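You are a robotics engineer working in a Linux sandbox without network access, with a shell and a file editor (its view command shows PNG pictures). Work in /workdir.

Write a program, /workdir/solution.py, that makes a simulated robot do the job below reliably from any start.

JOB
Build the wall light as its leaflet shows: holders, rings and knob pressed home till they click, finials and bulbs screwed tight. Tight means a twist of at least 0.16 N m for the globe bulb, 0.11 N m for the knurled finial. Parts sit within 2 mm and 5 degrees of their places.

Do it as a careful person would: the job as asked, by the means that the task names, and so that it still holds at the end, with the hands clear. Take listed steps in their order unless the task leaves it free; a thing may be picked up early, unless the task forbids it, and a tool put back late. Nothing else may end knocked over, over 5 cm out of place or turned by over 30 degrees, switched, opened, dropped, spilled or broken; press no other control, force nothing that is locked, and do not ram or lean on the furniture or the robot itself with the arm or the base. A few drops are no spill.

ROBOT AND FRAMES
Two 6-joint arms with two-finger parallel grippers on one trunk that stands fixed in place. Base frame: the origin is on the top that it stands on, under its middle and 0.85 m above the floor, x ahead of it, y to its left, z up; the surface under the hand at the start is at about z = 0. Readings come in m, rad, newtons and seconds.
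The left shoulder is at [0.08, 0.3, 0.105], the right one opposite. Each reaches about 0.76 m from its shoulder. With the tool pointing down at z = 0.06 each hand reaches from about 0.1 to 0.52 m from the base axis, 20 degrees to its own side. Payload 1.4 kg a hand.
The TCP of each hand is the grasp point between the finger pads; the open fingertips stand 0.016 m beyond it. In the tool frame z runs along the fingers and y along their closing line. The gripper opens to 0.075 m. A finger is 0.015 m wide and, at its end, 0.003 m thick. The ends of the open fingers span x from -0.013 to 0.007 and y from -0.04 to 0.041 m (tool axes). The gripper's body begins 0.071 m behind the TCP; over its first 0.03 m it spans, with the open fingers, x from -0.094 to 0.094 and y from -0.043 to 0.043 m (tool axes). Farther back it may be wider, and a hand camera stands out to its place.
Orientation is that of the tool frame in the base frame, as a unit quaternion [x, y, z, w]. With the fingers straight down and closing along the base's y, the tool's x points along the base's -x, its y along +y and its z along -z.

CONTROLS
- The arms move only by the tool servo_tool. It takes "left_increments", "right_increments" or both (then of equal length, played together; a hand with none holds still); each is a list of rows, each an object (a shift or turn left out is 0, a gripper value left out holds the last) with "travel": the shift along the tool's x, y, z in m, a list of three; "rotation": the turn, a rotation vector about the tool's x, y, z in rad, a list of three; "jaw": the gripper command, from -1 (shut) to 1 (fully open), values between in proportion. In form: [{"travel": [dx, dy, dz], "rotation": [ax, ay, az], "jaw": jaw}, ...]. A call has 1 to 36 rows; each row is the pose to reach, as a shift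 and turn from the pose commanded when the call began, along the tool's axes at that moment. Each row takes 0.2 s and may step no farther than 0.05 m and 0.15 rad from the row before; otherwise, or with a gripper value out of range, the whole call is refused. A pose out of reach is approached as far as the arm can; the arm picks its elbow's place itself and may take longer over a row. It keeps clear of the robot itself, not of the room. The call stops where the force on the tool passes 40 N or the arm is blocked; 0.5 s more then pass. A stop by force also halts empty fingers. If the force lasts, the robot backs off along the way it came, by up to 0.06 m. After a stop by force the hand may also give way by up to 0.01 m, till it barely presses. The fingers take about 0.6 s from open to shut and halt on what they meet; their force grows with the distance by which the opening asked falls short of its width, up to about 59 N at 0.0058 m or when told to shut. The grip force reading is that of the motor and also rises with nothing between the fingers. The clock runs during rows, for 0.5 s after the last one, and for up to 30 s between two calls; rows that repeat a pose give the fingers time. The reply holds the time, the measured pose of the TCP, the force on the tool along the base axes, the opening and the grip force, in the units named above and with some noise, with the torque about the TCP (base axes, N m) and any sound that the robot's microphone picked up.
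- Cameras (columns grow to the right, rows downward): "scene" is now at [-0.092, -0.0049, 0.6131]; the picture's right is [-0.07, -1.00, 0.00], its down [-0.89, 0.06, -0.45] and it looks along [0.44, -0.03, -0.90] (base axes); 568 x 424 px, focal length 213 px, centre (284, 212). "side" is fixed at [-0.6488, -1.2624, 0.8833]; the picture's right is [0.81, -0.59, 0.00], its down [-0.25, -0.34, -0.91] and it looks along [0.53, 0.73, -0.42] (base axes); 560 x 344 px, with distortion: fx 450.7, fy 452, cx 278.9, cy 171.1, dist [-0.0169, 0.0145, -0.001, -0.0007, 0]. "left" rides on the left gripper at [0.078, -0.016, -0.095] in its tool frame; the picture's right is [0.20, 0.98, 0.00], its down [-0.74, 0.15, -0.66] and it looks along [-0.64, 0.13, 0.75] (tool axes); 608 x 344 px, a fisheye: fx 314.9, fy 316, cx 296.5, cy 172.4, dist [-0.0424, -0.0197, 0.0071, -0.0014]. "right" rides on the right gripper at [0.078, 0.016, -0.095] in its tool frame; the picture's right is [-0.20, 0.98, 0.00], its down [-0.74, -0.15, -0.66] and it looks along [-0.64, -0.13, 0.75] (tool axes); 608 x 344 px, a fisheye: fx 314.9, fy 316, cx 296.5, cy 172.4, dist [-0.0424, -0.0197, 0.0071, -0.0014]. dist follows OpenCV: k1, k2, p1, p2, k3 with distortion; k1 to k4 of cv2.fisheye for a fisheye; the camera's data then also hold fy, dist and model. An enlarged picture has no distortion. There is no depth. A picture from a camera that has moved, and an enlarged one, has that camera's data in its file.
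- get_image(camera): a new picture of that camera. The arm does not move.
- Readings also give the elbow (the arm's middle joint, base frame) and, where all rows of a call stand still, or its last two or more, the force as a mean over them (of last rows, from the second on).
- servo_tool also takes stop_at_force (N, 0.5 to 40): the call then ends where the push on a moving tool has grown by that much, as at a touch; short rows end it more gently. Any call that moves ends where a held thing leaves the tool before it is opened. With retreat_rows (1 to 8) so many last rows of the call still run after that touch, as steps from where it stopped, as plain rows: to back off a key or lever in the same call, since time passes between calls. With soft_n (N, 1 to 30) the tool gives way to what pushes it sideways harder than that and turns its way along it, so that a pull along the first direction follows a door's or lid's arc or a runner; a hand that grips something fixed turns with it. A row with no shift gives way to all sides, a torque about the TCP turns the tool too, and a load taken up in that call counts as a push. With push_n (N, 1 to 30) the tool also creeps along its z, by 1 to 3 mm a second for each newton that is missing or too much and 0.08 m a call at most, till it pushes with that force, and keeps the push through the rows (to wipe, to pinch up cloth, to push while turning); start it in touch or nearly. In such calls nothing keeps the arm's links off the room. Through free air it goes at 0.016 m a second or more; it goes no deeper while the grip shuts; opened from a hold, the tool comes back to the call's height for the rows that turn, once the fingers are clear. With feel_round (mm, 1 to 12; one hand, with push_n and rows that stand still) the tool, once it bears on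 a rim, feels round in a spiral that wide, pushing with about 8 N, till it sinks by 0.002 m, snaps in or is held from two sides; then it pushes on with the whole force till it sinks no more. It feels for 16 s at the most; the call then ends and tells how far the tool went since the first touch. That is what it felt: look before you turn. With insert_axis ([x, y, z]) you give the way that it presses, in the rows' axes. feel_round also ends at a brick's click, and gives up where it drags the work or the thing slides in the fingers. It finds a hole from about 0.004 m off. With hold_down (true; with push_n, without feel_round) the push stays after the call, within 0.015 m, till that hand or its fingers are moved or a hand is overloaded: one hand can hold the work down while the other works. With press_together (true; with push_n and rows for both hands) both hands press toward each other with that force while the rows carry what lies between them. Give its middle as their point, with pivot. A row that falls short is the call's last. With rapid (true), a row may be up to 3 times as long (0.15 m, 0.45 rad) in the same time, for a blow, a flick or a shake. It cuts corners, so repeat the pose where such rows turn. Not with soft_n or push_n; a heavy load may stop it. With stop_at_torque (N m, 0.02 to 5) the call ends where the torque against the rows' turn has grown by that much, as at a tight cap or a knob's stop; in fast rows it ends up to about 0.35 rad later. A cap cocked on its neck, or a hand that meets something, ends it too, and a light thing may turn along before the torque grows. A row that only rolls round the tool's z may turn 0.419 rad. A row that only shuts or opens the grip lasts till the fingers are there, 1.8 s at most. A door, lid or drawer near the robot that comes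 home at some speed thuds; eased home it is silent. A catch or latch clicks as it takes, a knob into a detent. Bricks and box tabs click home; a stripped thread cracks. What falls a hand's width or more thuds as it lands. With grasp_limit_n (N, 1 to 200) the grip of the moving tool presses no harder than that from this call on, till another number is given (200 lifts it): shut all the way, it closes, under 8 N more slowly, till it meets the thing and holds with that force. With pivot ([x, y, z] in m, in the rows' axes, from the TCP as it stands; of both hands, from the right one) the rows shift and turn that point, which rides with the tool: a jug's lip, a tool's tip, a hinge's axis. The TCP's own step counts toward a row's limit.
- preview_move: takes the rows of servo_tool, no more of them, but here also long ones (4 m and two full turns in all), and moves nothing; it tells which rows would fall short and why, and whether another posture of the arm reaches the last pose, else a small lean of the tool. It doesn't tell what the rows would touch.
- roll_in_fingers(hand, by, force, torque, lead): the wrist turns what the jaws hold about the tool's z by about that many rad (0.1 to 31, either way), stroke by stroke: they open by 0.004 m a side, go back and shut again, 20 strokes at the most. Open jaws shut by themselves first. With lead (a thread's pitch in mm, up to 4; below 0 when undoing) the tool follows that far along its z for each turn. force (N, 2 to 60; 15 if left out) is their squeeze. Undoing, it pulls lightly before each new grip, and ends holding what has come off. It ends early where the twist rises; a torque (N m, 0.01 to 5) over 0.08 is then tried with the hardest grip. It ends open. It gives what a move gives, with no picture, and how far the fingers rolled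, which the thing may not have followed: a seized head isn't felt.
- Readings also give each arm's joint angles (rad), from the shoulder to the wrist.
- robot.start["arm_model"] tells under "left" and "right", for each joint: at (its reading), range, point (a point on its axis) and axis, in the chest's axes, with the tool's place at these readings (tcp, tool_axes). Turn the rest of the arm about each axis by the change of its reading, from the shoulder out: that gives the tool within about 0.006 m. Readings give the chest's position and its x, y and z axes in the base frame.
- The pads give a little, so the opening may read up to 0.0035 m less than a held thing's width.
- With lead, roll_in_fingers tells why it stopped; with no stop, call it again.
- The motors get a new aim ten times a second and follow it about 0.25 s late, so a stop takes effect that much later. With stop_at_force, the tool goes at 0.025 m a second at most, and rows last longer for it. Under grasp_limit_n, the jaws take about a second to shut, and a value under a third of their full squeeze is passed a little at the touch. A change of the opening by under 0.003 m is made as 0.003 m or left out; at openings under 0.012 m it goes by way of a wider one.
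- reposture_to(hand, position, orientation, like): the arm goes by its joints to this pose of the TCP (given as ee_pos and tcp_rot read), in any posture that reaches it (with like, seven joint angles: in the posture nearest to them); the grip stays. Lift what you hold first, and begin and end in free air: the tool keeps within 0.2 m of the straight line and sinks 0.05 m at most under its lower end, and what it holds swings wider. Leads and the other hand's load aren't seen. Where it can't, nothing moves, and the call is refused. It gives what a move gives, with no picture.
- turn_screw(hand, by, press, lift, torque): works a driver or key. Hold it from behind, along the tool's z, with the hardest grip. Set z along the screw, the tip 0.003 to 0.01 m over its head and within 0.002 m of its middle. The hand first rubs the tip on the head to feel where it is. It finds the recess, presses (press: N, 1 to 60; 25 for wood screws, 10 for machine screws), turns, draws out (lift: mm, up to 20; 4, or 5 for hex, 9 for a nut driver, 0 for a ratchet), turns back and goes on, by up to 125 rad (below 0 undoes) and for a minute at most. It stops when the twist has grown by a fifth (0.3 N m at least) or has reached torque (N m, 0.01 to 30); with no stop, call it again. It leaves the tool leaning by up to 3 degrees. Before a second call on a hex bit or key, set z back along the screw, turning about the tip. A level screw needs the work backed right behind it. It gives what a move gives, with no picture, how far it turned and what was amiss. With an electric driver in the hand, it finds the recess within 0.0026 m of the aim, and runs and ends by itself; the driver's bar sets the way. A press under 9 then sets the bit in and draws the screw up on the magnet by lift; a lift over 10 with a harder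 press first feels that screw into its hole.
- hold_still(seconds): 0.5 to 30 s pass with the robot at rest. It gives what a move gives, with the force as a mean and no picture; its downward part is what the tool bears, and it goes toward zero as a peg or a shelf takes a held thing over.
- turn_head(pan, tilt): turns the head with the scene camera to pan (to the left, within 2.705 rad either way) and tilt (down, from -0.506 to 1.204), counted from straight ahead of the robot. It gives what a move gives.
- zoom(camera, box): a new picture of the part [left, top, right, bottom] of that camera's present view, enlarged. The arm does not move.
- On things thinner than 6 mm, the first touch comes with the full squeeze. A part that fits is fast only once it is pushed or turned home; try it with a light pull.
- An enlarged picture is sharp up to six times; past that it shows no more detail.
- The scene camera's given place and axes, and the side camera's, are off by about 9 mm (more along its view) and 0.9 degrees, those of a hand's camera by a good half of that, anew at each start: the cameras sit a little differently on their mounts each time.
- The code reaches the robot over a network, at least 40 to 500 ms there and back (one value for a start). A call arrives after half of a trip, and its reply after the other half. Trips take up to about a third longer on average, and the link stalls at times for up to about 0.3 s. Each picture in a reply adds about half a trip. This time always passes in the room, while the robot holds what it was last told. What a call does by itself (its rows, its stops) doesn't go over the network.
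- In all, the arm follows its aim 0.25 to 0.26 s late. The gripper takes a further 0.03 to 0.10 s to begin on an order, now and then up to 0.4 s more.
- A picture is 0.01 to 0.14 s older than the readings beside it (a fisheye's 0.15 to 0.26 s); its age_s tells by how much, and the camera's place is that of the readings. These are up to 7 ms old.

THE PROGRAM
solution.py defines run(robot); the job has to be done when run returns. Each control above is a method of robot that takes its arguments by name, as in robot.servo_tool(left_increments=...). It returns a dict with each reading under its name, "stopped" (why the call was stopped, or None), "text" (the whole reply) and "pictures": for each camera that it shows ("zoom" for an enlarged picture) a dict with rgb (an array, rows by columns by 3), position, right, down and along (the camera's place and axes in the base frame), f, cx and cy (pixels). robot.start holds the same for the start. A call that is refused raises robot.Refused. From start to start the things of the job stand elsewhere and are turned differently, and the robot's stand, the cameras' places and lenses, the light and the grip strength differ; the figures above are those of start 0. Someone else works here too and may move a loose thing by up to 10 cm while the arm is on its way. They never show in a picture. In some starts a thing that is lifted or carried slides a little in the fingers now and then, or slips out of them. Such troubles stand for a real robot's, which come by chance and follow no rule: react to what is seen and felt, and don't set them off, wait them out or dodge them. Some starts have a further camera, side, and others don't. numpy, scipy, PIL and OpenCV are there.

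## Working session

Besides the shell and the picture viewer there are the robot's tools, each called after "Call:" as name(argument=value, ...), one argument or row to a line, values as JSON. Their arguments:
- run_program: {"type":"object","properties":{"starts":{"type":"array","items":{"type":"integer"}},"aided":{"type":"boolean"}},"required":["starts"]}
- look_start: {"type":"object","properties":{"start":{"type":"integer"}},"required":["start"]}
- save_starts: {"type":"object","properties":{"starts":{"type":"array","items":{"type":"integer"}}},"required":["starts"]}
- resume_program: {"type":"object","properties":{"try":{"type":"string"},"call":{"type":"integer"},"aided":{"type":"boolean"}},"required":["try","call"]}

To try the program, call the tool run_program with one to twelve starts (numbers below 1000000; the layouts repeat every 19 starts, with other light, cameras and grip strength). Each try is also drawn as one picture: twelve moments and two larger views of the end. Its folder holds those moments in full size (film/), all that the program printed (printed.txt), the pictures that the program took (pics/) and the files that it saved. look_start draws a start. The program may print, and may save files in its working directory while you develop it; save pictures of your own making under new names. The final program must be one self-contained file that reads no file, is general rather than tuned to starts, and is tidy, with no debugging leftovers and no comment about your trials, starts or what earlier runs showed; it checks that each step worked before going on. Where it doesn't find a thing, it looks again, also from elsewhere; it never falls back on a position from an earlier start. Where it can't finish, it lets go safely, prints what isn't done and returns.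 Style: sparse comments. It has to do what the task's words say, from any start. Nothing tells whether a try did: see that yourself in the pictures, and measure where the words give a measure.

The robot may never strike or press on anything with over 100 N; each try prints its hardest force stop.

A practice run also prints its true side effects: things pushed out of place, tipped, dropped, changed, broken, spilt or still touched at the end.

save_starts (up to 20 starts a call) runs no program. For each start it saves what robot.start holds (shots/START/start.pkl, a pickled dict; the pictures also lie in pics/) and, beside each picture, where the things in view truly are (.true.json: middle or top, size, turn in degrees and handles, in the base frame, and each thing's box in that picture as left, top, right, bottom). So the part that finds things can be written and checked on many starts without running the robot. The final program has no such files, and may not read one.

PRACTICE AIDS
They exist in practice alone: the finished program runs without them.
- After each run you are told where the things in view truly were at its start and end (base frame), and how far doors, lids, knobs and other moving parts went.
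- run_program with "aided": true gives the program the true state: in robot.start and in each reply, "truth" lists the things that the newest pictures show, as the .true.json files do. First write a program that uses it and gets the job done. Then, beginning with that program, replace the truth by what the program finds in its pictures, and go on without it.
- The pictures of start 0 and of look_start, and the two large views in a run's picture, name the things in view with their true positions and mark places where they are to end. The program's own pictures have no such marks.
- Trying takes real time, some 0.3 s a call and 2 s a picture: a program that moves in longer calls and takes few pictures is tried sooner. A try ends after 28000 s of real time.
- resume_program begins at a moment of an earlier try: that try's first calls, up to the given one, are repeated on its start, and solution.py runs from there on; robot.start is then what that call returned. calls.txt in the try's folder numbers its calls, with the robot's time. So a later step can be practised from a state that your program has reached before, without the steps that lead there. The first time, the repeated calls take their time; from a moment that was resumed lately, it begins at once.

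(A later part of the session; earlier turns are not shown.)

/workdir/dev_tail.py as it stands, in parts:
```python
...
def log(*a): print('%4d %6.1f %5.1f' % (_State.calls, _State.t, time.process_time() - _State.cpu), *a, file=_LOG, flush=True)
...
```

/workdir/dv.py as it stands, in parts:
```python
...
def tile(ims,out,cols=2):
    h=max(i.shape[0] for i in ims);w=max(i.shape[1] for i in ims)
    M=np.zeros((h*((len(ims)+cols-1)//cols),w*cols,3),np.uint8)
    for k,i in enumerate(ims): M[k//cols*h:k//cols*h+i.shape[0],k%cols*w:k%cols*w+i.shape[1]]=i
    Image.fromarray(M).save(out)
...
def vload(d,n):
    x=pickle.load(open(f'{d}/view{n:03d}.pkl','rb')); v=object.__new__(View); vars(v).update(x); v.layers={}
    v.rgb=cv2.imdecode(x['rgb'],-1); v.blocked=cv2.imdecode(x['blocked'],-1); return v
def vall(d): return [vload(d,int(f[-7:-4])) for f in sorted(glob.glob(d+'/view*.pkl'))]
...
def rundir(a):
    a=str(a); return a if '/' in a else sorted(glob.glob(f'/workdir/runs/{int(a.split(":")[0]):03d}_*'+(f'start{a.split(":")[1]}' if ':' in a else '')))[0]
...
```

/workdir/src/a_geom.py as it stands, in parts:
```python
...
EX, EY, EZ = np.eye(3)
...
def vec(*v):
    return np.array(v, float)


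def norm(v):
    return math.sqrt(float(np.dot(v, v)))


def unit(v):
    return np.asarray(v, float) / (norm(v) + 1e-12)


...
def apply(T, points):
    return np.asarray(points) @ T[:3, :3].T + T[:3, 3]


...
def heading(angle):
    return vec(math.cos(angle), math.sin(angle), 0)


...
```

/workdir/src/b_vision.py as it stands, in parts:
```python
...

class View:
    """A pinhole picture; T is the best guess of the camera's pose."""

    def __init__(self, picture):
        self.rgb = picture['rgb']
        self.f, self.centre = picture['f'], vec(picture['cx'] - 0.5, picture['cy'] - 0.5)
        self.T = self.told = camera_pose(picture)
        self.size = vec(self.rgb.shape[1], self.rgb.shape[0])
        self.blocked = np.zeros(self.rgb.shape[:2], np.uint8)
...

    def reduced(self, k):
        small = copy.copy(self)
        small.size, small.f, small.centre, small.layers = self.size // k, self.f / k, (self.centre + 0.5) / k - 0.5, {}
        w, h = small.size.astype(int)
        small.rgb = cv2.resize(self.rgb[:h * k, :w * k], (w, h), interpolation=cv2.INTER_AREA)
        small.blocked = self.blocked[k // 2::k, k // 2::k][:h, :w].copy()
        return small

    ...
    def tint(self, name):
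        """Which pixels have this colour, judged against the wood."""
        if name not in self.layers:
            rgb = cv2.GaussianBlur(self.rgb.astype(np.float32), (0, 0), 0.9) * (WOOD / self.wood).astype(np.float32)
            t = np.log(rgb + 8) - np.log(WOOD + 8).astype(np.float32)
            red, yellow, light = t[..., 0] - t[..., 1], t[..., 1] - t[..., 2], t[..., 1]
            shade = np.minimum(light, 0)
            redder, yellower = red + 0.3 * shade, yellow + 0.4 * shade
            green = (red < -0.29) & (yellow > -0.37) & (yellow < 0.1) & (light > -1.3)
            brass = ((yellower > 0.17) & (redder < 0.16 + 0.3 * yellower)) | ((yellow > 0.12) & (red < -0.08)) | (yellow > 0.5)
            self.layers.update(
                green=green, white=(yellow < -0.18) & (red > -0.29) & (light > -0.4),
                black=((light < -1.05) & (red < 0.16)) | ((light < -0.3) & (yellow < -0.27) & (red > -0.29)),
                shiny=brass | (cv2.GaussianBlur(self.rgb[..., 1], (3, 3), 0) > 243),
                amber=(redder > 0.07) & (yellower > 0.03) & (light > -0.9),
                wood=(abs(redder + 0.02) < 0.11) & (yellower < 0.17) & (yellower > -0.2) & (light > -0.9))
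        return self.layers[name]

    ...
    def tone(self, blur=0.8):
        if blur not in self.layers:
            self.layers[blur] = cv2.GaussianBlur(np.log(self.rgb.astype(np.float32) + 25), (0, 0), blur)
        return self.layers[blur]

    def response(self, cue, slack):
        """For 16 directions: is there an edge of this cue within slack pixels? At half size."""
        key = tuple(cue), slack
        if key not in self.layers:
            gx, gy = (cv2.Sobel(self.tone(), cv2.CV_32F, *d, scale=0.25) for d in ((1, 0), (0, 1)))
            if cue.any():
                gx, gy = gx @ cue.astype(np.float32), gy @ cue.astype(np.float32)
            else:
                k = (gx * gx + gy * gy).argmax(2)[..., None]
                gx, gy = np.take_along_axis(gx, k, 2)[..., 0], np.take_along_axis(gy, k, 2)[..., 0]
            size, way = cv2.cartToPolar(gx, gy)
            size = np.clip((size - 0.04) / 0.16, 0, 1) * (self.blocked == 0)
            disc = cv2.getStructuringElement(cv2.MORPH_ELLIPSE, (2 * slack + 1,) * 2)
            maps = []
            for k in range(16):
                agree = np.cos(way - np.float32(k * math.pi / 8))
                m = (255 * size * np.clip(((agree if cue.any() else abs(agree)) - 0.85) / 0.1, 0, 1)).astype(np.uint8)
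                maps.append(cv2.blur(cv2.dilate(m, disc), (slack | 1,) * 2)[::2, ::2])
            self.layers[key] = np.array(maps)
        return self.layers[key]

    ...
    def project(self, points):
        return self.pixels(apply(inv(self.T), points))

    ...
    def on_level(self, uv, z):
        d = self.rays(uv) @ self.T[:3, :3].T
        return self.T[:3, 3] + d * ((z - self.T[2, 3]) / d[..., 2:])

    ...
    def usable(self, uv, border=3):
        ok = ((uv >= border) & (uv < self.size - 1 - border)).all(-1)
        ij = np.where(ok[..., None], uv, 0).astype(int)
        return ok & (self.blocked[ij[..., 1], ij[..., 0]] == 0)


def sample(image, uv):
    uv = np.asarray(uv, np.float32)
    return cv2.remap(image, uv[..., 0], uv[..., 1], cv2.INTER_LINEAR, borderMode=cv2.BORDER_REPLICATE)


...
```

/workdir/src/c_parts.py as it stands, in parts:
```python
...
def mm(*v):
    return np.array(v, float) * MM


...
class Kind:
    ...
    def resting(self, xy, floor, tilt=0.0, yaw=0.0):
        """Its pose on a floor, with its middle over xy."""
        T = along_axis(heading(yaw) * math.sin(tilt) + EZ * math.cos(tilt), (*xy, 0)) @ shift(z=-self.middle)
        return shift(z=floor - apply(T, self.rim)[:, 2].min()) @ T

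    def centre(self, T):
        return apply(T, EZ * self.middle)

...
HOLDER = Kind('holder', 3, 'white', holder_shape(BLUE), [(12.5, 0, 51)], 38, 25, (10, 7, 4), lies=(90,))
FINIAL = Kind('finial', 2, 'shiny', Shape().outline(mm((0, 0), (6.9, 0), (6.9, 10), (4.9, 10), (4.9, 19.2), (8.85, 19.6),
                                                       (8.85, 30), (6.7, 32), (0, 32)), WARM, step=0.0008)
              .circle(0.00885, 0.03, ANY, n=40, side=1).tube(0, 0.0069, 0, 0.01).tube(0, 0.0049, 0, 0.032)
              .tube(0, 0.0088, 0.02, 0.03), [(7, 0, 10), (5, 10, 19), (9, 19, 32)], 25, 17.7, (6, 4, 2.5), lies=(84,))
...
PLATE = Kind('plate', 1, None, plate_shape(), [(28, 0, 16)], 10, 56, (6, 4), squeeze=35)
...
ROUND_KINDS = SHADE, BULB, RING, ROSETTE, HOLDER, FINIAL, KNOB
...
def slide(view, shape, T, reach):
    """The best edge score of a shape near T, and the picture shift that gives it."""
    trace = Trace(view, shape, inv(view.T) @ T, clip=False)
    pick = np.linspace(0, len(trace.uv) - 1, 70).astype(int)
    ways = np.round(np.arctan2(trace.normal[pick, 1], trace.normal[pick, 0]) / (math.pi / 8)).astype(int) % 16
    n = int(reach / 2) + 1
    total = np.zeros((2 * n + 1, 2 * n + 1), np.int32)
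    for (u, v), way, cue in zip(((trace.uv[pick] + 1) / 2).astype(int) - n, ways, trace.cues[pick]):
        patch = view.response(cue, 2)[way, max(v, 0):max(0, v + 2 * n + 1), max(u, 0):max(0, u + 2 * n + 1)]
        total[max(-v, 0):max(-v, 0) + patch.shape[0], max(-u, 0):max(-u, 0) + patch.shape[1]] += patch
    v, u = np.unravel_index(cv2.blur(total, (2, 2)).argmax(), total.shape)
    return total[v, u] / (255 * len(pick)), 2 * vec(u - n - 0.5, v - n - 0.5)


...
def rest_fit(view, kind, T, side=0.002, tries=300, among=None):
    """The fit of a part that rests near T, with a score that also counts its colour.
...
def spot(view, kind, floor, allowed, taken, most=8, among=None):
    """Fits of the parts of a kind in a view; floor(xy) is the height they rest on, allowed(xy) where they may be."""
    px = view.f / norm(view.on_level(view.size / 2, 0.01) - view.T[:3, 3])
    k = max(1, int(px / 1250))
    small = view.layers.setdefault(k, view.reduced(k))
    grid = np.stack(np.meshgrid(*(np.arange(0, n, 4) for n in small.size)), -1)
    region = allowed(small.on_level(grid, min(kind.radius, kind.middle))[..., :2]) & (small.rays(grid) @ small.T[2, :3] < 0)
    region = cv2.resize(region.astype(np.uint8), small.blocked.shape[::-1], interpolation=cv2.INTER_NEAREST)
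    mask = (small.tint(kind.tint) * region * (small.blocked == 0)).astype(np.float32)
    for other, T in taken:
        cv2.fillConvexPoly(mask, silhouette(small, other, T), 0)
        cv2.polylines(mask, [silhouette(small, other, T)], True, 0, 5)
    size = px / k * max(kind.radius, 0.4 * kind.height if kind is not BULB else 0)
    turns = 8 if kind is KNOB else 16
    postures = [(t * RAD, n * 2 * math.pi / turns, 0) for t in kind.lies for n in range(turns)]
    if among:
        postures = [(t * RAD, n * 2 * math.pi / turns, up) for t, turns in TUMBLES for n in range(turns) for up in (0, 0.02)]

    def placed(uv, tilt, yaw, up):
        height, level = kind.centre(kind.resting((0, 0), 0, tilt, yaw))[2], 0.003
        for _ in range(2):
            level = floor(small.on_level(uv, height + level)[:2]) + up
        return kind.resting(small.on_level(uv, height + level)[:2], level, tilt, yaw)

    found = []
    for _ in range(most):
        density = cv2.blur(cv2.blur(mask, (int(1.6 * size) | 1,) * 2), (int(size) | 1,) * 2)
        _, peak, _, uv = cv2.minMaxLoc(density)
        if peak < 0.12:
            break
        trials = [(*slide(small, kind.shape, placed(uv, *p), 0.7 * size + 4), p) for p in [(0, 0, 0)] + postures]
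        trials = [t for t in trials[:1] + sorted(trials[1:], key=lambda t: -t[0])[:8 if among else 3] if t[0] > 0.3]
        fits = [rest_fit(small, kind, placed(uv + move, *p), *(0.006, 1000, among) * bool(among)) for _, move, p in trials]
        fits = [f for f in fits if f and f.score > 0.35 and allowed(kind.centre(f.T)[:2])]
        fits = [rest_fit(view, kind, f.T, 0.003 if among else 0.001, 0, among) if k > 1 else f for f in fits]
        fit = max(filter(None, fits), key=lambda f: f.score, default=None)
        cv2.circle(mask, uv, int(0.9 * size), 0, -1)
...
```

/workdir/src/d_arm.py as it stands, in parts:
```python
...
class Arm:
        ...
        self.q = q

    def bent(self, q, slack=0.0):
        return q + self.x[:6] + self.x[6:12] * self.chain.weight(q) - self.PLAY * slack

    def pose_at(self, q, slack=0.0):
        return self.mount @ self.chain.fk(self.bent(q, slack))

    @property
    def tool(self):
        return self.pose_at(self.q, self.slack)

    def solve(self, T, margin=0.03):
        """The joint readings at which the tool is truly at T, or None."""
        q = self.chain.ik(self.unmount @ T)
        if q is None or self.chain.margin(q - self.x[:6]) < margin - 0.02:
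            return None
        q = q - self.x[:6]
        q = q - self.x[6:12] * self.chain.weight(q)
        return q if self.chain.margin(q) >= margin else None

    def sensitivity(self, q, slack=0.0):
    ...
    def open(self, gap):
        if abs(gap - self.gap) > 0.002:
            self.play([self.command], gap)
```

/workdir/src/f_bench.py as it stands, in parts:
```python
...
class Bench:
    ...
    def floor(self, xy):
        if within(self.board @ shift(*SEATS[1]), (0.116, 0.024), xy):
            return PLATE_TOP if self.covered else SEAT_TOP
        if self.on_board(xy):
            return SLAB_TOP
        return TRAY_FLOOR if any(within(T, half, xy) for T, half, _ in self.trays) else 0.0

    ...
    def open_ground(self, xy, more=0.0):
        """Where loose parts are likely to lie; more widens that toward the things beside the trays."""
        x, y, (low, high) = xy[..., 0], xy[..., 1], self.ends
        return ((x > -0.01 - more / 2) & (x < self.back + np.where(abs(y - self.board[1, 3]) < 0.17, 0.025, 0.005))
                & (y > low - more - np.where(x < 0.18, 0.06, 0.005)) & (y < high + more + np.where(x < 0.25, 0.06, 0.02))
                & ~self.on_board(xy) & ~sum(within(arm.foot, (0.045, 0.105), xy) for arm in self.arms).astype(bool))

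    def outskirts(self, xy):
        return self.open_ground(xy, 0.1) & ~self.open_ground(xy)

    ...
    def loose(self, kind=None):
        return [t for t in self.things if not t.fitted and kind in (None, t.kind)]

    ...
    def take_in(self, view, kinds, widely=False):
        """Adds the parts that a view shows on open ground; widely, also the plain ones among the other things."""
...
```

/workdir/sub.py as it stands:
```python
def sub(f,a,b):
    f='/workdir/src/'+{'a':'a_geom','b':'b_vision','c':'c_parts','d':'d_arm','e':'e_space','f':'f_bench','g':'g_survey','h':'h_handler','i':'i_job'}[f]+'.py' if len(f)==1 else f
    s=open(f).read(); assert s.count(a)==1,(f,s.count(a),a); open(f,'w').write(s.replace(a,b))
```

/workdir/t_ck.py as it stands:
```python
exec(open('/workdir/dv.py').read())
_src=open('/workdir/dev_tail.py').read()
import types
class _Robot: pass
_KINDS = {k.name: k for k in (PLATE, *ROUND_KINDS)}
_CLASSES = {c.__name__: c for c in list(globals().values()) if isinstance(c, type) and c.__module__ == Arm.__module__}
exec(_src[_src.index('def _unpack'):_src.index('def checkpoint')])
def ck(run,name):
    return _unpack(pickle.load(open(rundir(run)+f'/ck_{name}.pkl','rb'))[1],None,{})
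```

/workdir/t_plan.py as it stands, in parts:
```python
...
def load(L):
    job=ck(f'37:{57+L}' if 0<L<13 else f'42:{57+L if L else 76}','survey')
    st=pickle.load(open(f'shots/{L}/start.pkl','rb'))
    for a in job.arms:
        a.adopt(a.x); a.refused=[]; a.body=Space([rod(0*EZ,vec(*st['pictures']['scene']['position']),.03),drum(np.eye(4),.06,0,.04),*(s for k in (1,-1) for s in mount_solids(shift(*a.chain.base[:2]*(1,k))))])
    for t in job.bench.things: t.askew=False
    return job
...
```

```bash
cd /workdir && cat > t_f85.py <<'E'
exec(open('/workdir/t_ck.py').read())
job=ck('43:85','survey'); b=job.bench; d=rundir('43:85')
ims=[]
P=vec(0.368,0.567,0.014)
for v in vall(d):
    uv=v.project(P[None])
    if not v.usable(uv).all() or v.call<66: continue
    if v.f/norm(v.T[:3,3]-P)>3000: continue
    taken=[(t.kind,t.T) for t in b.things if t.kind is not FINIAL and (t.kind is not PLATE or v.call<200)]
    f1=spot(v,FINIAL,b.floor,b.open_ground,taken)
    f2=spot(v,FINIAL,b.floor,lambda xy: np.linalg.norm(xy-P[:2],axis=-1)<0.025,[])
    s=lambda fs:' '.join('%.2f(%.2f)@%s'%(f.score,f.quality,(FINIAL.centre(f.T)*1e3).round()) for f in fs)
    print(v.n,v.cam,v.call,s(f1),'|',s(f2))
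    u,w=uv[0].astype(int); r=60
    pad=lambda a:np.pad(a,((r,r),(r,r),(0,0)))[w:w+2*r,u:u+2*r]
    ims+= [cv2.resize(pad(v.rgb),None,fx=1.5,fy=1.5),cv2.resize(pad(np.dstack([v.tint('shiny').astype(np.uint8)*255]*3)),None,fx=1.5,fy=1.5)]
tile(ims,'tmp/a.png',8)
E
python3 t_f85.py
```

```text
42 left 77 0.77(0.77)@[375. 433.  28.] | 0.36(0.36)@[384. 574.  14.]
43 left 79  | 0.40(0.69)@[365. 574.  14.]
49 left 91  | 0.87(0.87)@[364. 574.  13.]
87 left 242 0.77(0.77)@[374. 434.  29.] 0.90(0.90)@[364. 575.  12.] 0.91(0.91)@[363. 580.   9.] | 0.90(0.90)@[364. 575.  12.]
88 left 255  | 0.67(0.67)@[364. 574.  15.]
89 left 256  | 0.64(0.64)@[363. 570.  16.]
109 left 303  | 0.73(0.73)@[365. 575.  14.]
115 left 323  | 0.85(0.85)@[365. 574.  13.]
138 left 454  | 0.86(0.86)@[365. 575.  13.]
143 left 471  | 0.84(0.84)@[364. 574.  13.]
```

View /workdir/tmp/a.png

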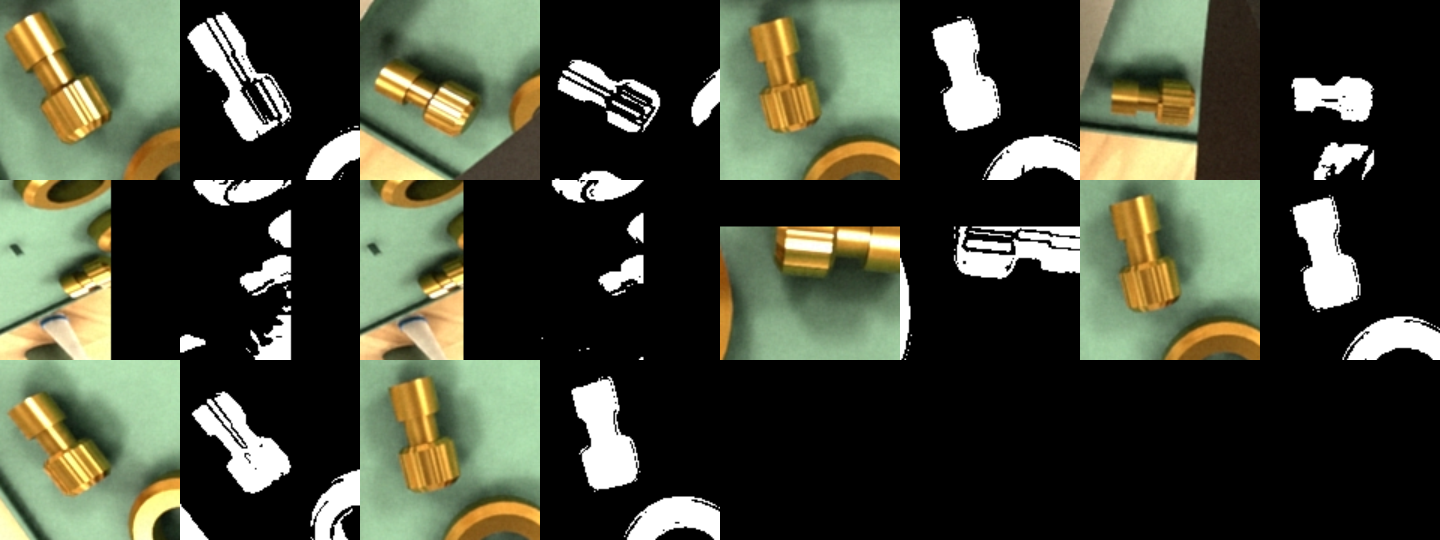

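```bash
cd /workdir && cat > t_f85b.py <<'E'
exec(open('/workdir/t_ck.py').read())
d=rundir('43:85'); ims=[]
for n in (43,46,49):
    v=vload(d,n); print(v.wood)
    ims+=[cv2.resize(x,None,fx=.5,fy=.5,interpolation=cv2.INTER_AREA) for x in [v.rgb]+[np.dstack([v.tint(k).astype(np.uint8)*255]*3) for k in ('shiny','white')]]
tile(ims,'tmp/a.png',3)
E
python3 t_f85b.py; cat t_k8.py; cat sub.py
```

```text
[254. 224. 146.]
[254. 224. 146.]
[254. 224. 146.]
exec(open('/workdir/t_ck.py').read())
for run in sorted(glob.glob('runs/042_*')+glob.glob('runs/037_*')):
    job=ck(run,'survey'); b=job.bench; true=[t for t in b.things if t.kind is KNOB][0]
    near=min((norm(t.centre[:2]-a.foot[:2,3]),t.kind.name) for t in b.things for a in job.arms)
    n0=pickle.load(open(run+'/ck_survey.pkl','rb'))[0]
    lines=open(run+'/log.txt').read().splitlines()
    start=[int(l.split()[0]) for l in lines if ' track ' in l][0]
    good=[]; false=[]; taken=[(t.kind,t.T) for t in b.things if t.kind is not KNOB]
    for f in sorted(glob.glob(run+'/view*.pkl')):
        c=pickle.load(open(f,'rb'))['call']
        if start<c<=n0:
            v=vload(run,int(f[-7:-4]))
            for fit in spot(v,KNOB,b.floor,b.open_ground,taken):
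                p=KNOB.centre(fit.T)
                if norm(p-true.centre)<.012: good.append('%.2f/%.0f'%(fit.score,fit.T[2,2]))
                elif fit.score>.5: false.append('%.2f/%.0f(%d,%d)'%(fit.score,fit.T[2,2],*p[:2]*1e3))
    print(run[-2:],'near %.3f %s'%near,'was %.2f'%true.score,*good,'| false',*false)
def sub(f,a,b):
    f='/workdir/src/'+{'a':'a_geom','b':'b_vision','c':'c_parts','d':'d_arm','e':'e_space','f':'f_bench','g':'g_survey','h':'h_handler','i':'i_job'}[f]+'.py' if len(f)==1 else f
    s=open(f).read(); assert s.count(a)==1,(f,s.count(a),a); open(f,'w').write(s.replace(a,b))
```

View /workdir/tmp/a.png

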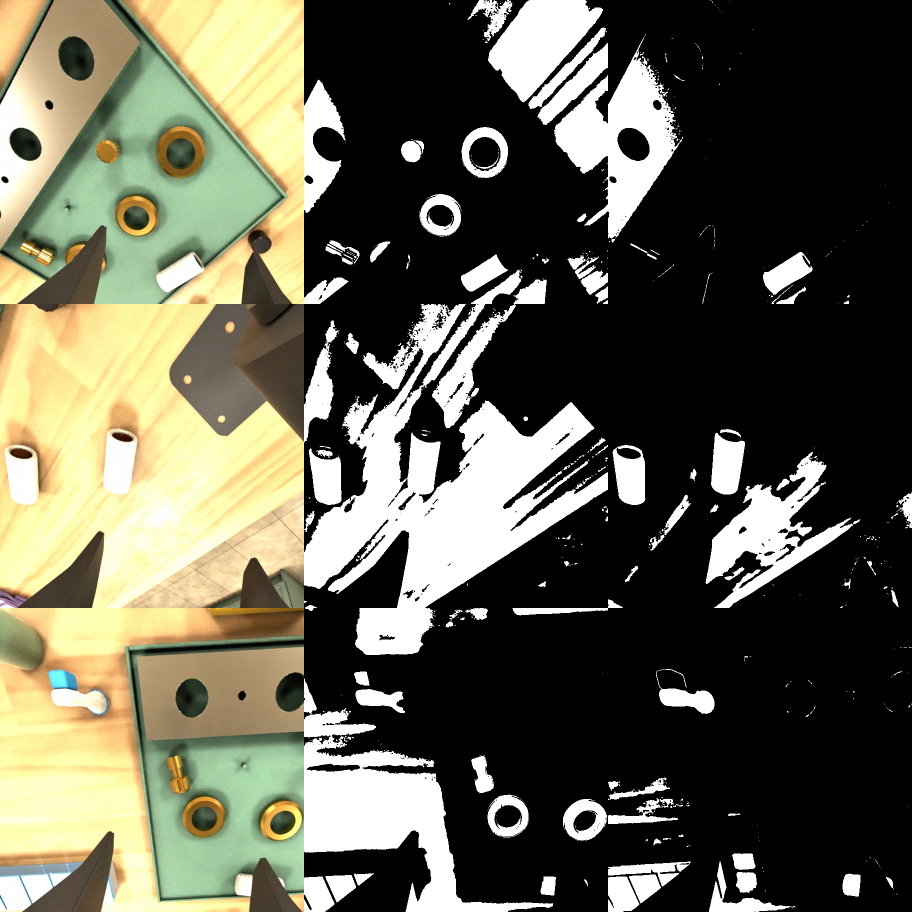

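```bash
cd /workdir && cat > t_rs.py <<'E'
# replay surveys with the present source: python3 t_rs.py tag glob...
exec(open('/workdir/t_ck.py').read())
cv2.setNumThreads(1)
out={}
for run in sorted(r for g in sys.argv[2:] for r in glob.glob('runs/'+g)):
    if not os.path.exists(run+'/ck_survey.pkl'): continue
    job=ck(run,'survey'); b=job.bench; b.things=[]
    n0=pickle.load(open(run+'/ck_survey.pkl','rb'))[0]
    start=[int(l.split()[0]) for l in open(run+'/log.txt') if ' track ' in l][0]
    k=0; t0=time.time(); allf=[]
    old=b.enlist
    def enl(fits):
        fits=list(fits); allf.extend((k,f.kind.name,f.kind.centre(f.T),f.score) for f in fits); old(fits)
    b.enlist=enl
    for f in sorted(glob.glob(run+'/view*.pkl')):
        c=pickle.load(open(f,'rb'))['call']
        if start<c<=n0 and k<12:
            v=vload(run,int(f[-7:-4]))
            b.take_in(v,(PLATE,*ROUND_KINDS) if k<4 or k>9 else ROUND_KINDS); k+=1
    s=''
    for kind in (PLATE,*ROUND_KINDS):
        sc=sorted((t.score for t in b.loose(kind)),reverse=True)+[0]*4
        s+=' %s %.2f/%.2f'%(kind.name[:3],sc[kind.count-1],sc[kind.count])
    out[run]=(allf,[(t.kind.name,t.centre,t.score) for t in b.things])
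    print(run[5:8],run[14:],s.replace('/0.00','     '),'%ds'%(time.time()-t0),flush=True)
pickle.dump(out,open('tmp/rs_%s.pkl'%sys.argv[1],'wb'))
E
(python3 t_rs.py old42 '042_*' > tmp/rs_old42.txt 2>&1 &) ; python3 t_rs.py old43 '043_*' > tmp/rs_old43.txt 2>&1; sleep 20; cat tmp/rs_old42.txt tmp/rs_old43.txt
```

```text
042 70  pla 0.96      sha 0.85      bul 0.85/0.39 rin 0.74      ros 1.00      hol 1.00/0.53 fin 0.00      kno 0.93/0.60 20s
042 71  pla 1.00      sha 0.66      bul 0.89      rin 0.76      ros 0.93      hol 0.95      fin 0.00      kno 0.99/0.67 17s
042 72  pla 1.00      sha 0.76      bul 0.89      rin 0.76      ros 0.99      hol 1.00      fin 0.82      kno 0.99/0.38 21s
042 73  pla 0.76      sha 0.81      bul 0.85      rin 0.78      ros 0.88      hol 1.00      fin 0.78      kno 0.97/0.61 19s
042 74  pla 0.97      sha 0.66      bul 0.91/0.51 rin 0.77      ros 0.96      hol 1.00      fin 0.81      kno 0.89/0.59 16s
042 75  pla 1.00      sha 0.82      bul 0.85      rin 0.92      ros 0.96      hol 0.89      fin 0.84      kno 0.98/0.40 18s
042 76  pla 1.00      sha 0.71      bul 0.89      rin 0.76      ros 0.97      hol 0.98      fin 0.60      kno 0.97      18s
042 77  pla 0.72      sha 0.82      bul 0.87/0.38 rin 0.76/0.40 ros 0.90      hol 0.91      fin 0.69      kno 0.90/0.63 19s
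042 78  pla 1.00      sha 0.83      bul 0.91/0.37 rin 0.76      ros 0.95      hol 1.00      fin 0.81      kno 0.74/0.62 19s
042 79  pla 0.82      sha 0.79      bul 0.88      rin 0.98      ros 0.90      hol 0.95      fin 0.71      kno 0.93/0.70 16s
042 80  pla 0.94/0.47 sha 0.83      bul 0.90/0.46 rin 0.75      ros 0.93      hol 1.00/0.56 fin 0.78      kno 0.99/0.54 17s
042 81  pla 1.00      sha 0.81      bul 0.88      rin 0.69      ros 0.93      hol 1.00      fin 0.86/0.45 kno 0.95/0.59 16s
043 40  pla 0.96      sha 0.82      bul 0.92      rin 0.75      ros 0.91      hol 1.00      fin 0.83      kno 0.76/0.55 19s
043 43  pla 0.97      sha 0.68      bul 0.85      rin 0.72      ros 0.94      hol 0.87      fin 0.81/0.46 kno 0.93/0.55 19s
043 82  pla 0.77      sha 0.81      bul 0.87      rin 0.83      ros 0.91      hol 1.00      fin 0.80/0.44 kno 0.88/0.39 17s
043 83  pla 0.81      sha 0.81      bul 0.92      rin 0.75      ros 0.85      hol 1.00      fin 0.78      kno 0.92/0.44 15s
043 84  pla 0.84      sha 0.80      bul 0.85      rin 0.75      ros 0.83      hol 1.00      fin 0.55      kno 0.93/0.36 14s
043 85  pla 0.98      sha 0.72      bul 0.90      rin 0.76      ros 0.00      hol 1.00/0.41 fin 0.00      kno 0.95/0.65 16s
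043 86  pla 1.00      sha 0.79      bul 0.87      rin 0.72      ros 0.93      hol 0.95      fin 0.80/0.44 kno 0.98/0.35 16s
043 87  pla 0.96      sha 0.87      bul 0.90      rin 0.76      ros 0.93      hol 1.00      fin 0.84      kno 0.86/0.58 15s
043 88  pla 1.00      sha 0.82      bul 0.91/0.40 rin 0.84      ros 0.93      hol 1.00      fin 0.77      kno 0.94/0.62 20s
043 90  pla 0.94      sha 0.56      bul 0.92/0.40 rin 0.72      ros 0.93      hol 0.98/0.67 fin 0.44/0.40 kno 0.97/0.62 17s
043 92  pla 1.00      sha 0.76      bul 0.85/0.43 rin 0.79      ros 0.96      hol 1.00/0.57 fin 0.80      kno 0.94/0.59 18s
043 93  pla 1.00      sha 0.82      bul 0.88      rin 0.76      ros 0.94      hol 0.97      fin 0.68/0.39 kno 0.97/0.45 15s
```

```bash
cd /workdir && cat > tmp/e1.py <<'E'
exec(open('sub.py').read())
sub('b','''    def reduced(self, k):''','''    @property
    def scale(self):
        """Pixels a metre on the bench top."""
        return self.f / norm(self.on_level(self.size / 2, 0.01) - self.T[:3, 3])

    def reduced(self, k):''')
sub('b','''            self.layers.update(
''','''            glint = (cv2.GaussianBlur(self.rgb[..., 1], (3, 3), 0) > 243) & (cv2.dilate(np.uint8(brass), disc(0.003 * self.scale)) > 0)
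            self.layers.update(
''')
sub('b','''                shiny=brass | (cv2.GaussianBlur(self.rgb[..., 1], (3, 3), 0) > 243),
                amber=''','''                shiny=brass | glint, amber=''')
sub('b','''            disc = cv2.getStructuringElement(cv2.MORPH_ELLIPSE, (2 * slack + 1,) * 2)
''','')
sub('b','cv2.dilate(m, disc)','cv2.dilate(m, disc(slack))')
sub('b','''class View:''','''def disc(radius):
    return cv2.getStructuringElement(cv2.MORPH_ELLIPSE, (2 * round(radius) + 1,) * 2)


class View:''')
sub('c','''    px = view.f / norm(view.on_level(view.size / 2, 0.01) - view.T[:3, 3])
    k = max(1, int(px / 1250))
''','''    k = max(1, int(view.scale / 1250))
''')
sub('c','size = px / k * max','size = small.scale * max')
sub('c','''    pick = np.linspace(0, len(trace.uv) - 1, 70)''','''    if not len(trace.uv):
        return 0.0, vec(0, 0)
    pick = np.linspace(0, len(trace.uv) - 1, 70)''')
sub('c','''    found = []
    for _ in range(most):
        density = cv2.blur(cv2.blur(mask, (int(1.6 * size) | 1,) * 2), (int(size) | 1,) * 2)
        _, peak, _, uv = cv2.minMaxLoc(density)
''','''    found, apart = [], np.clip(1.6 - 2 * cv2.blur(mask, (int(6 * size) | 1,) * 2), 0.2, 1)
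    for _ in range(most):
        density = cv2.blur(cv2.blur(mask, (int(1.6 * size) | 1,) * 2), (int(size) | 1,) * 2)
        _, peak, _, uv = cv2.minMaxLoc(density * apart)
''')
E
python3 tmp/e1.py; grep -n "disc" src/*.py; (python3 t_rs.py new42 '042_*' > tmp/rs_new42.txt 2>&1 &) ; python3 t_rs.py new43 '043_*' > tmp/rs_new43.txt 2>&1; sleep 20; cat tmp/rs_new42.txt tmp/rs_new43.txt
```

```text
src/b_vision.py:16:def disc(radius):
src/b_vision.py:62:            glint = (cv2.GaussianBlur(self.rgb[..., 1], (3, 3), 0) > 243) & (cv2.dilate(np.uint8(brass), disc(0.003 * self.scale)) > 0)
src/b_vision.py:96:                maps.append(cv2.blur(cv2.dilate(m, disc(slack)), (slack | 1,) * 2)[::2, ::2])
src/b_vision.py:221:            disc = b * b - a * ((o * o).sum(1) - r * r)
src/b_vision.py:222:            root = np.sqrt(np.maximum(disc, 0))
src/b_vision.py:223:            return np.where(disc > 0, (-b - root) / a, 9), np.where(disc > 0, (-b + root) / a, -9)
042 70  pla 0.96      sha 0.85      bul 0.85/0.39 rin 0.74      ros 1.00      hol 1.00      fin 0.00      kno 0.93/0.60 20s
042 71  pla 1.00      sha 0.66      bul 0.89      rin 0.76      ros 0.93      hol 0.95      fin 0.00      kno 0.99/0.67 16s
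042 72  pla 1.00      sha 0.76      bul 0.89      rin 0.76      ros 0.99      hol 1.00      fin 0.82      kno 0.99/0.37 20s
042 73  pla 0.76      sha 0.81      bul 0.85      rin 0.78      ros 0.88      hol 1.00      fin 0.78      kno 0.97/0.61 16s
042 74  pla 0.97      sha 0.66      bul 0.91/0.51 rin 0.77      ros 0.96      hol 1.00      fin 0.81      kno 0.89/0.59 17s
042 75  pla 1.00      sha 0.82      bul 0.85      rin 0.92      ros 0.96      hol 0.89      fin 0.82      kno 0.98/0.40 17s
042 76  pla 1.00      sha 0.71      bul 0.89      rin 0.76      ros 0.97      hol 0.98      fin 0.60      kno 0.97      18s
042 77  pla 0.72      sha 0.82      bul 0.87/0.38 rin 0.76/0.40 ros 0.90      hol 0.91      fin 0.69      kno 0.90/0.63 19s
042 78  pla 1.00      sha 0.83      bul 0.91      rin 0.76      ros 0.95      hol 1.00      fin 0.81      kno 0.74/0.62 21s
042 79  pla 0.82/0.48 sha 0.79      bul 0.88/0.39 rin 0.98      ros 0.90      hol 0.95      fin 0.71      kno 0.93/0.70 18s
042 80  pla 0.94/0.47 sha 0.83      bul 0.90/0.46 rin 0.75      ros 0.93      hol 1.00/0.56 fin 0.78      kno 0.99/0.54 18s
042 81  pla 1.00      sha 0.81      bul 0.88      rin 0.69      ros 0.93      hol 1.00      fin 0.86/0.45 kno 0.95/0.59 22s
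043 40  pla 0.96      sha 0.82      bul 0.92      rin 0.75      ros 0.91      hol 1.00      fin 0.83      kno 0.76/0.55 19s
043 43  pla 0.97      sha 0.68      bul 0.85      rin 0.72      ros 0.94      hol 0.87      fin 0.81/0.46 kno 0.93/0.55 17s
043 82  pla 0.77      sha 0.81      bul 0.87      rin 0.83      ros 0.91      hol 1.00      fin 0.80      kno 0.88/0.43 16s
043 83  pla 0.81      sha 0.81      bul 0.92      rin 0.75      ros 0.85      hol 1.00      fin 0.78      kno 0.92/0.41 14s
043 84  pla 0.84      sha 0.80      bul 0.85      rin 0.75      ros 0.83      hol 1.00      fin 0.55      kno 0.93/0.36 15s
043 85  pla 0.98      sha 0.72      bul 0.90      rin 0.76      ros 0.94      hol 1.00/0.41 fin 0.40/0.36 kno 0.95/0.65 18s
043 86  pla 1.00      sha 0.79      bul 0.87      rin 0.72      ros 0.93      hol 0.95      fin 0.80/0.44 kno 0.98/0.35 16s
043 87  pla 0.96      sha 0.87      bul 0.90      rin 0.76      ros 0.93      hol 1.00      fin 0.84/0.38 kno 0.86/0.58 19s
043 88  pla 1.00      sha 0.82      bul 0.91/0.40 rin 0.84      ros 0.93      hol 1.00      fin 0.77      kno 0.94/0.62 21s
043 90  pla 0.94      sha 0.56      bul 0.92/0.40 rin 0.72      ros 0.93      hol 0.98/0.67 fin 0.44/0.40 kno 0.97/0.62 20s
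043 92  pla 1.00      sha 0.76      bul 0.85/0.43 rin 0.79      ros 0.96      hol 1.00/0.57 fin 0.80      kno 0.94/0.59 18s
043 93  pla 1.00      sha 0.82      bul 0.88      rin 0.76      ros 0.94      hol 0.97      fin 0.68/0.39 kno 0.97/0.45 17s
```

```bash
cd /workdir && cat > tmp/e2.py <<'E'
exec(open('sub.py').read())
sub('b','shiny=brass | glint, amber=','''shiny=cv2.morphologyEx(np.uint8(brass | glint), cv2.MORPH_CLOSE, disc(0.0015 * self.scale)) > 0,
                amber=''')
sub('b','''            disc = b * b - a * ((o * o).sum(1) - r * r)
            root = np.sqrt(np.maximum(disc, 0))
            return np.where(disc > 0, (-b - root) / a, 9), np.where(disc > 0, (-b + root) / a, -9)''','''            root = np.sqrt(np.maximum(b * b - a * ((o * o).sum(1) - r * r), 0))
            return np.where(root > 0, (-b - root) / a, 9), np.where(root > 0, (-b + root) / a, -9)''')
E
python3 tmp/e2.py; cat > t_f2.py <<'E'
exec(open('/workdir/t_ck.py').read())
cv2.setNumThreads(1)
ims=[]; S=[]
for run in sorted(glob.glob('runs/04[23]_*')):
    job=ck(run,'survey'); b=job.bench
    n0=pickle.load(open(run+'/ck_survey.pkl','rb'))[0]
    start=[int(l.split()[0]) for l in open(run+'/log.txt') if ' track ' in l][0]
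    taken=[(t.kind,t.T) for t in b.things if t.kind is not FINIAL]; out=[]
    for f in sorted(glob.glob(run+'/view*.pkl')):
        c=pickle.load(open(f,'rb'))['call']
        if start<c<=n0:
            v=vload(run,int(f[-7:-4]))
            ts=[t for t in b.loose(FINIAL) if v.usable(v.project(apply(t.T,FINIAL.rim)),8).all()]
            if not ts: continue
            fs=spot(v,FINIAL,b.floor,lambda xy:b.open_ground(xy,.1*any(b.outskirts(t.centre[:2]) for t in ts)),taken)
            for t in ts:
                fit=max((f for f in fs if norm(FINIAL.centre(f.T)-t.centre)<.012),key=lambda f:f.score,default=None)
                S.append(fit.score if fit else 0)
                out.append('%s%d:%s'%(v.cam[0],v.n,'%.2f'%fit.score+('(%.2f)'%fit.quality)*int(fit.quality>fit.score+.02) if fit else '-'))
                if not fit or fit.score<.6:
                    u,w=v.project(t.centre).astype(int); r=50
                    pad=lambda a:np.pad(a,((r,r),(r,r),(0,0)))[w:w+2*r,u:u+2*r]
                    im=cv2.resize(pad(v.rgb),None,fx=1.4,fy=1.4); cv2.putText(im,run[-2:]+' '+out[-1][:8],(2,12),0,.45,(255,0,0),1); ims.append(im)
    print(run[-2:],*out)
S=np.array(S); print(len(S),(S<.5).sum(),(S<.65).sum(),S.mean())
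tile(ims,'tmp/a.png',9)
E
python3 t_f2.py
```

```text
70 l42:0.85 l43:0.93 l45:0.83 l46:0.89
71 s34:0.81 l42:0.81 l43:0.86 l47:0.81 l50:0.85 l51:0.87 l52:0.76
72 s33:0.75 s33:0.87 s34:0.71 s34:0.83 l41:0.79 l42:0.82 l42:0.89 l43:0.83
73 l43:0.69 l43:0.78 l44:0.73 l44:0.76
74 s33:0.66(0.78) l41:0.79 l42:0.81 l42:0.84 l43:0.86 l44:0.86 l45:0.86 l45:0.91 l48:0.87 l49:0.85
75 s33:0.86 s34:0.85 l43:0.81 l44:0.84 l44:0.91 l50:0.84 l50:0.77 l51:0.81 l52:0.89
76 s33:0.83 s33:0.70(0.73) l42:0.88 l42:0.88 l45:0.87 l45:0.86
77 s33:- s34:- l43:0.72 l43:0.73 l44:0.58
78 s34:0.66(0.83) s34:0.73 s35:0.69 l42:0.82 l43:0.80 l43:0.86 l44:0.71
79 l43:0.68(0.71) l43:0.65(0.67)
80 l43:0.85 l43:0.78 l44:0.88
81 s33:0.68 s33:0.74(0.82) s37:0.56(0.76) l42:0.86 l42:0.91 l43:0.83 l44:-
40 s33:0.70(0.82) s33:0.72 s34:0.66 l42:0.83 l42:0.84 l43:0.72
43 s33:0.65 s33:0.66(0.78) s37:0.77(0.81) l42:0.81 l42:0.90 l43:0.78 l43:- l44:0.84
82 s33:0.81 s34:0.72 l43:0.90 l44:0.71 l44:0.76
83 l43:0.78 l43:0.84
84 l43:- l43:0.81 l44:0.76 l44:0.81 l50:0.79 l50:0.83
85 s33:0.68 s34:0.68 l42:0.77 l43:0.79 l48:0.88
86 s33:0.61 s34:0.64 l42:0.75(0.88) l43:0.81 l44:0.81
87 s33:0.86 s34:0.89 l42:0.75 l43:0.85
88 s33:0.51 s34:0.50 l43:0.77 l43:0.81 l44:0.75 l44:0.79
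90 s34:0.87 l42:0.82 l43:0.75 l47:0.77 l49:- l50:0.79 l51:0.81 l52:-
92 s33:0.68 s34:0.65 l43:0.81 l43:0.60 l44:0.76 l44:0.80
93 s33:0.63(0.74) s37:0.50(0.68) l41:0.46(0.72) l42:0.68(0.86) l43:-
138 9 19 0.7319267734534924
```

View /workdir/tmp/a.png

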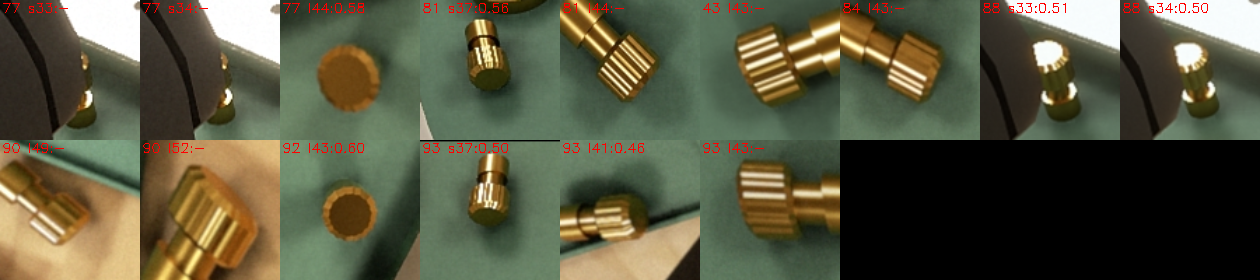

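```bash
cd /workdir && python3 - <<'E'
exec(open('sub.py').read())
sub('c','''    def placed(uv, tilt, yaw, up):
        height, level = kind.centre(kind.resting((0, 0), 0, tilt, yaw))[2], 0.003
        for _ in range(2):
            level = floor(small.on_level(uv, height + level)[:2]) + up
        return kind.resting(small.on_level(uv, height + level)[:2], level, tilt, yaw)
''','''    def placed(uv, tilt, yaw, up):
        bulk, level = apply(kind.resting((0, 0), 0, tilt, yaw), EZ * (kind.middle - 0.007 * (kind is FINIAL))), 0.003
        for _ in range(2):
            level = floor(small.on_level(uv, bulk[2] + level)[:2]) + up
        return kind.resting((small.on_level(uv, bulk[2] + level) - bulk)[:2], level, tilt, yaw)
''')
E
python3 t_f2.py | grep -- "-\|^1"
```

```text
77 s33:- s34:- l43:0.72 l43:0.73 l44:0.58
138 3 14 0.7624980333155357
```

```bash
cd /workdir && sed -n 1,100p src/e_space.py; python3 - <<'E'
exec(open('/workdir/t_ck.py').read())
v=vload(rundir('43:84'),51); job=ck('43:84','survey'); th=min(job.bench.loose(HOLDER),key=lambda t:t.centre[1])
f=rest_fit(v,HOLDER,th.T,.003,1500); T=f.T
for end,z in ((1,.05),(-1,.001)):
    sight=v.T[:3,3]-apply(T,EZ*z); facing=end*T[:3,2]@unit(sight); print(end,facing,facing*v.f/norm(sight))
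    face = v.project(apply(T, [[EZ * z + r * heading(a) for a in range(19)] for r in mm(3,6,9.5)])); tones=sample(v.tone(),face).mean(2); print(np.subtract(*np.percentile(tones,(85,15))))
E
```

```text
# --------------------------------------------------------------- clearance

def solid(T, half, round_xy=0.0, round_all=0.0, weight=1.0, wall=2.0):
    """A rounded box or tube; the gap to it counts weight times, so that floors may be neared."""
    return np.r_[T[:3, :3].ravel(), T[:3, 3], half, round_xy, round_all, weight, wall / 2]


def slab(T, low, high, weight=1.0):
    return solid(T @ pose(p=(vec(*low) + high) / 2), (vec(*high) - low) / 2, weight=weight)


def drum(T, r, low, high, weight=1.0, wall=2.0):
    return solid(T @ shift(z=(low + high) / 2), (0, 0, (high - low) / 2), r, 0, weight, wall)


def rod(a, b, r):
    return solid(along_axis(b - a + 1e-9, (a + b) / 2), (0, 0, norm(b - a) / 2), 0, r)


def finger_points():
    points = []
    for z in (15.5, 12, 8, 3, -4, -13, -22, -33, -46, -60):
        back = np.interp(z, (-60, -45, 15.5), (-94, -62, -10))
        thick = np.interp(z, (-60, -41, -13, 13), (27, 19.5, 7.8, 3.2))
        for x in np.linspace(back, 6.5, 4 + int((6.5 - back) / 20)):
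            points += [(x, y, z, np.interp(z, (-60, -13, 8), (8, 2.5, 0))) for y in (0, thick)]
    return mm(*points)


FINGER = finger_points()
HAND = mm(*[(x, y, -86, 15) for x in (-80, -56, -32, -8) for y in (-29, 0, 29)],
          *[(-44, 0, z, 36) for z in (-122, -150, -178)], *[(x, 0, -122 + 0.1 * x, 15) for x in (5, 25, 45, 65)],
          (88, -14, -112, 19), (88, 14, -112, 19))


class Space:
    """Solids to keep clear of."""
    FAR = 0.04

    def __init__(self, solids):
        s = np.array(solids, np.float32)
        self.turn, self.centre, self.half = s[:, :9].reshape(-1, 3, 3), s[:, 9:12], s[:, 12:15]
        self.round_xy, self.round_all, self.weight, self.wall = s[:, 15:].T
        size = self.half + self.round_all[:, None] + np.outer(self.round_xy, (1, 1, 0))
        size = (abs(self.turn) @ size[..., None])[..., 0] + self.FAR
        self.low, self.high = self.centre - size, self.centre + size

    def gap(self, balls):
        """The least gap to any of these balls (x, y, z, radius), up to FAR."""
        p, r = balls[:, :3].astype(np.float32), balls[:, 3:].astype(np.float32)
        near = np.flatnonzero(((p + r).max(0) > self.low).all(1) & ((p - r).min(0) < self.high).all(1))
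        if not len(near):
            return self.FAR
        d = abs((p - self.centre[near, None]) @ self.turn[near]) - self.half[near, None]
        x, y, z = d[..., 0], d[..., 1], d[..., 2]
        flat = np.hypot(np.maximum(x, 0), np.maximum(y, 0)) + np.minimum(np.maximum(x, y), 0) - self.round_xy[near, None]
        flat = abs(flat + self.wall[near, None]) - self.wall[near, None]
        d = np.hypot(np.maximum(flat, 0), np.maximum(z, 0)) + np.minimum(np.maximum(flat, z), 0) - r.T
        return min(self.FAR, float(((d.min(1) - self.round_all[near]) * self.weight[near]).min()))

    def hand_gap(self, arm, q, opening, load=None, T=None):
        """The gap round the arm at q, where its tool is at T, with load's balls (in the tool's frame) in its fingers."""
        frames = _, elbow, wrist, centre, told = arm.chain.frames(q)
        T = arm.pose_at(q) if T is None else T
        motor = centre + 0.062 * cross(unit(centre - wrist), heading(math.pi / 2 - arm.chain.side * q[0]))
        fore = apply(T @ inv(told), [motor, centre, *wrist + np.outer((0, 0.25, 0.5), elbow - wrist)])
        balls = hand_balls(T, opening, load)
        hand, fingers = balls[:len(HAND)], balls[len(HAND):]
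        return min(guard_gap(arm, frames, opening), arm.stand.gap(hand + (0, 0, 0, 0.01)), self.gap(fingers),
                   self.gap(np.concatenate([hand, np.column_stack([fore, (0.04,) * 5])])))


def hand_balls(T, opening, load=None):
    tips = FINGER + (0, opening / 2, 0, 0)
    balls = np.concatenate([HAND, tips, tips * (1, -1, 1, 1)] + ([] if load is None else [load]))
    balls[:, :3] = apply(T, balls[:, :3])
    return balls


def mount_solids(foot):
    return [drum(foot, 0.05, 0, 0.14), slab(foot, mm(-35, -101, 0), mm(35, 101, 55))]


def guard_gap(arm, frames, opening):
    """Roughly the room left till the robot's own guard, which goes by the readings, stops the hand."""
    shoulder, elbow, _, _, T = frames
    x, y, _ = T[:3, 3] - 0.07 * T[:3, 2]
    if math.hypot(x - arm.chain.base[0], abs(y) - abs(arm.chain.base[1])) > 0.26 and math.hypot(x, y) > 0.22:
        return Space.FAR
    balls, upper = hand_balls(T, opening), elbow - shoulder
    d = balls[:, :3] - shoulder
    d -= np.outer(np.clip(d @ upper / (upper @ upper), 0, 1), upper)
    gap = min((np.linalg.norm(d, axis=1) - balls[:, 3]).min() - 0.03, arm.body.gap(balls))
    return Space.FAR if gap > 0.035 else 0.6 * (gap + 0.012)


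def arm_solids(arm):
    shoulder, elbow, wrist, centre, T = arm.chain.frames(arm.q + arm.x[:6])
1 -0.4197948273943612 -1876.522937313119
0.032113647460937145
-1 0.16105178720494323 782.8384027825781
1.5290107727050777
```

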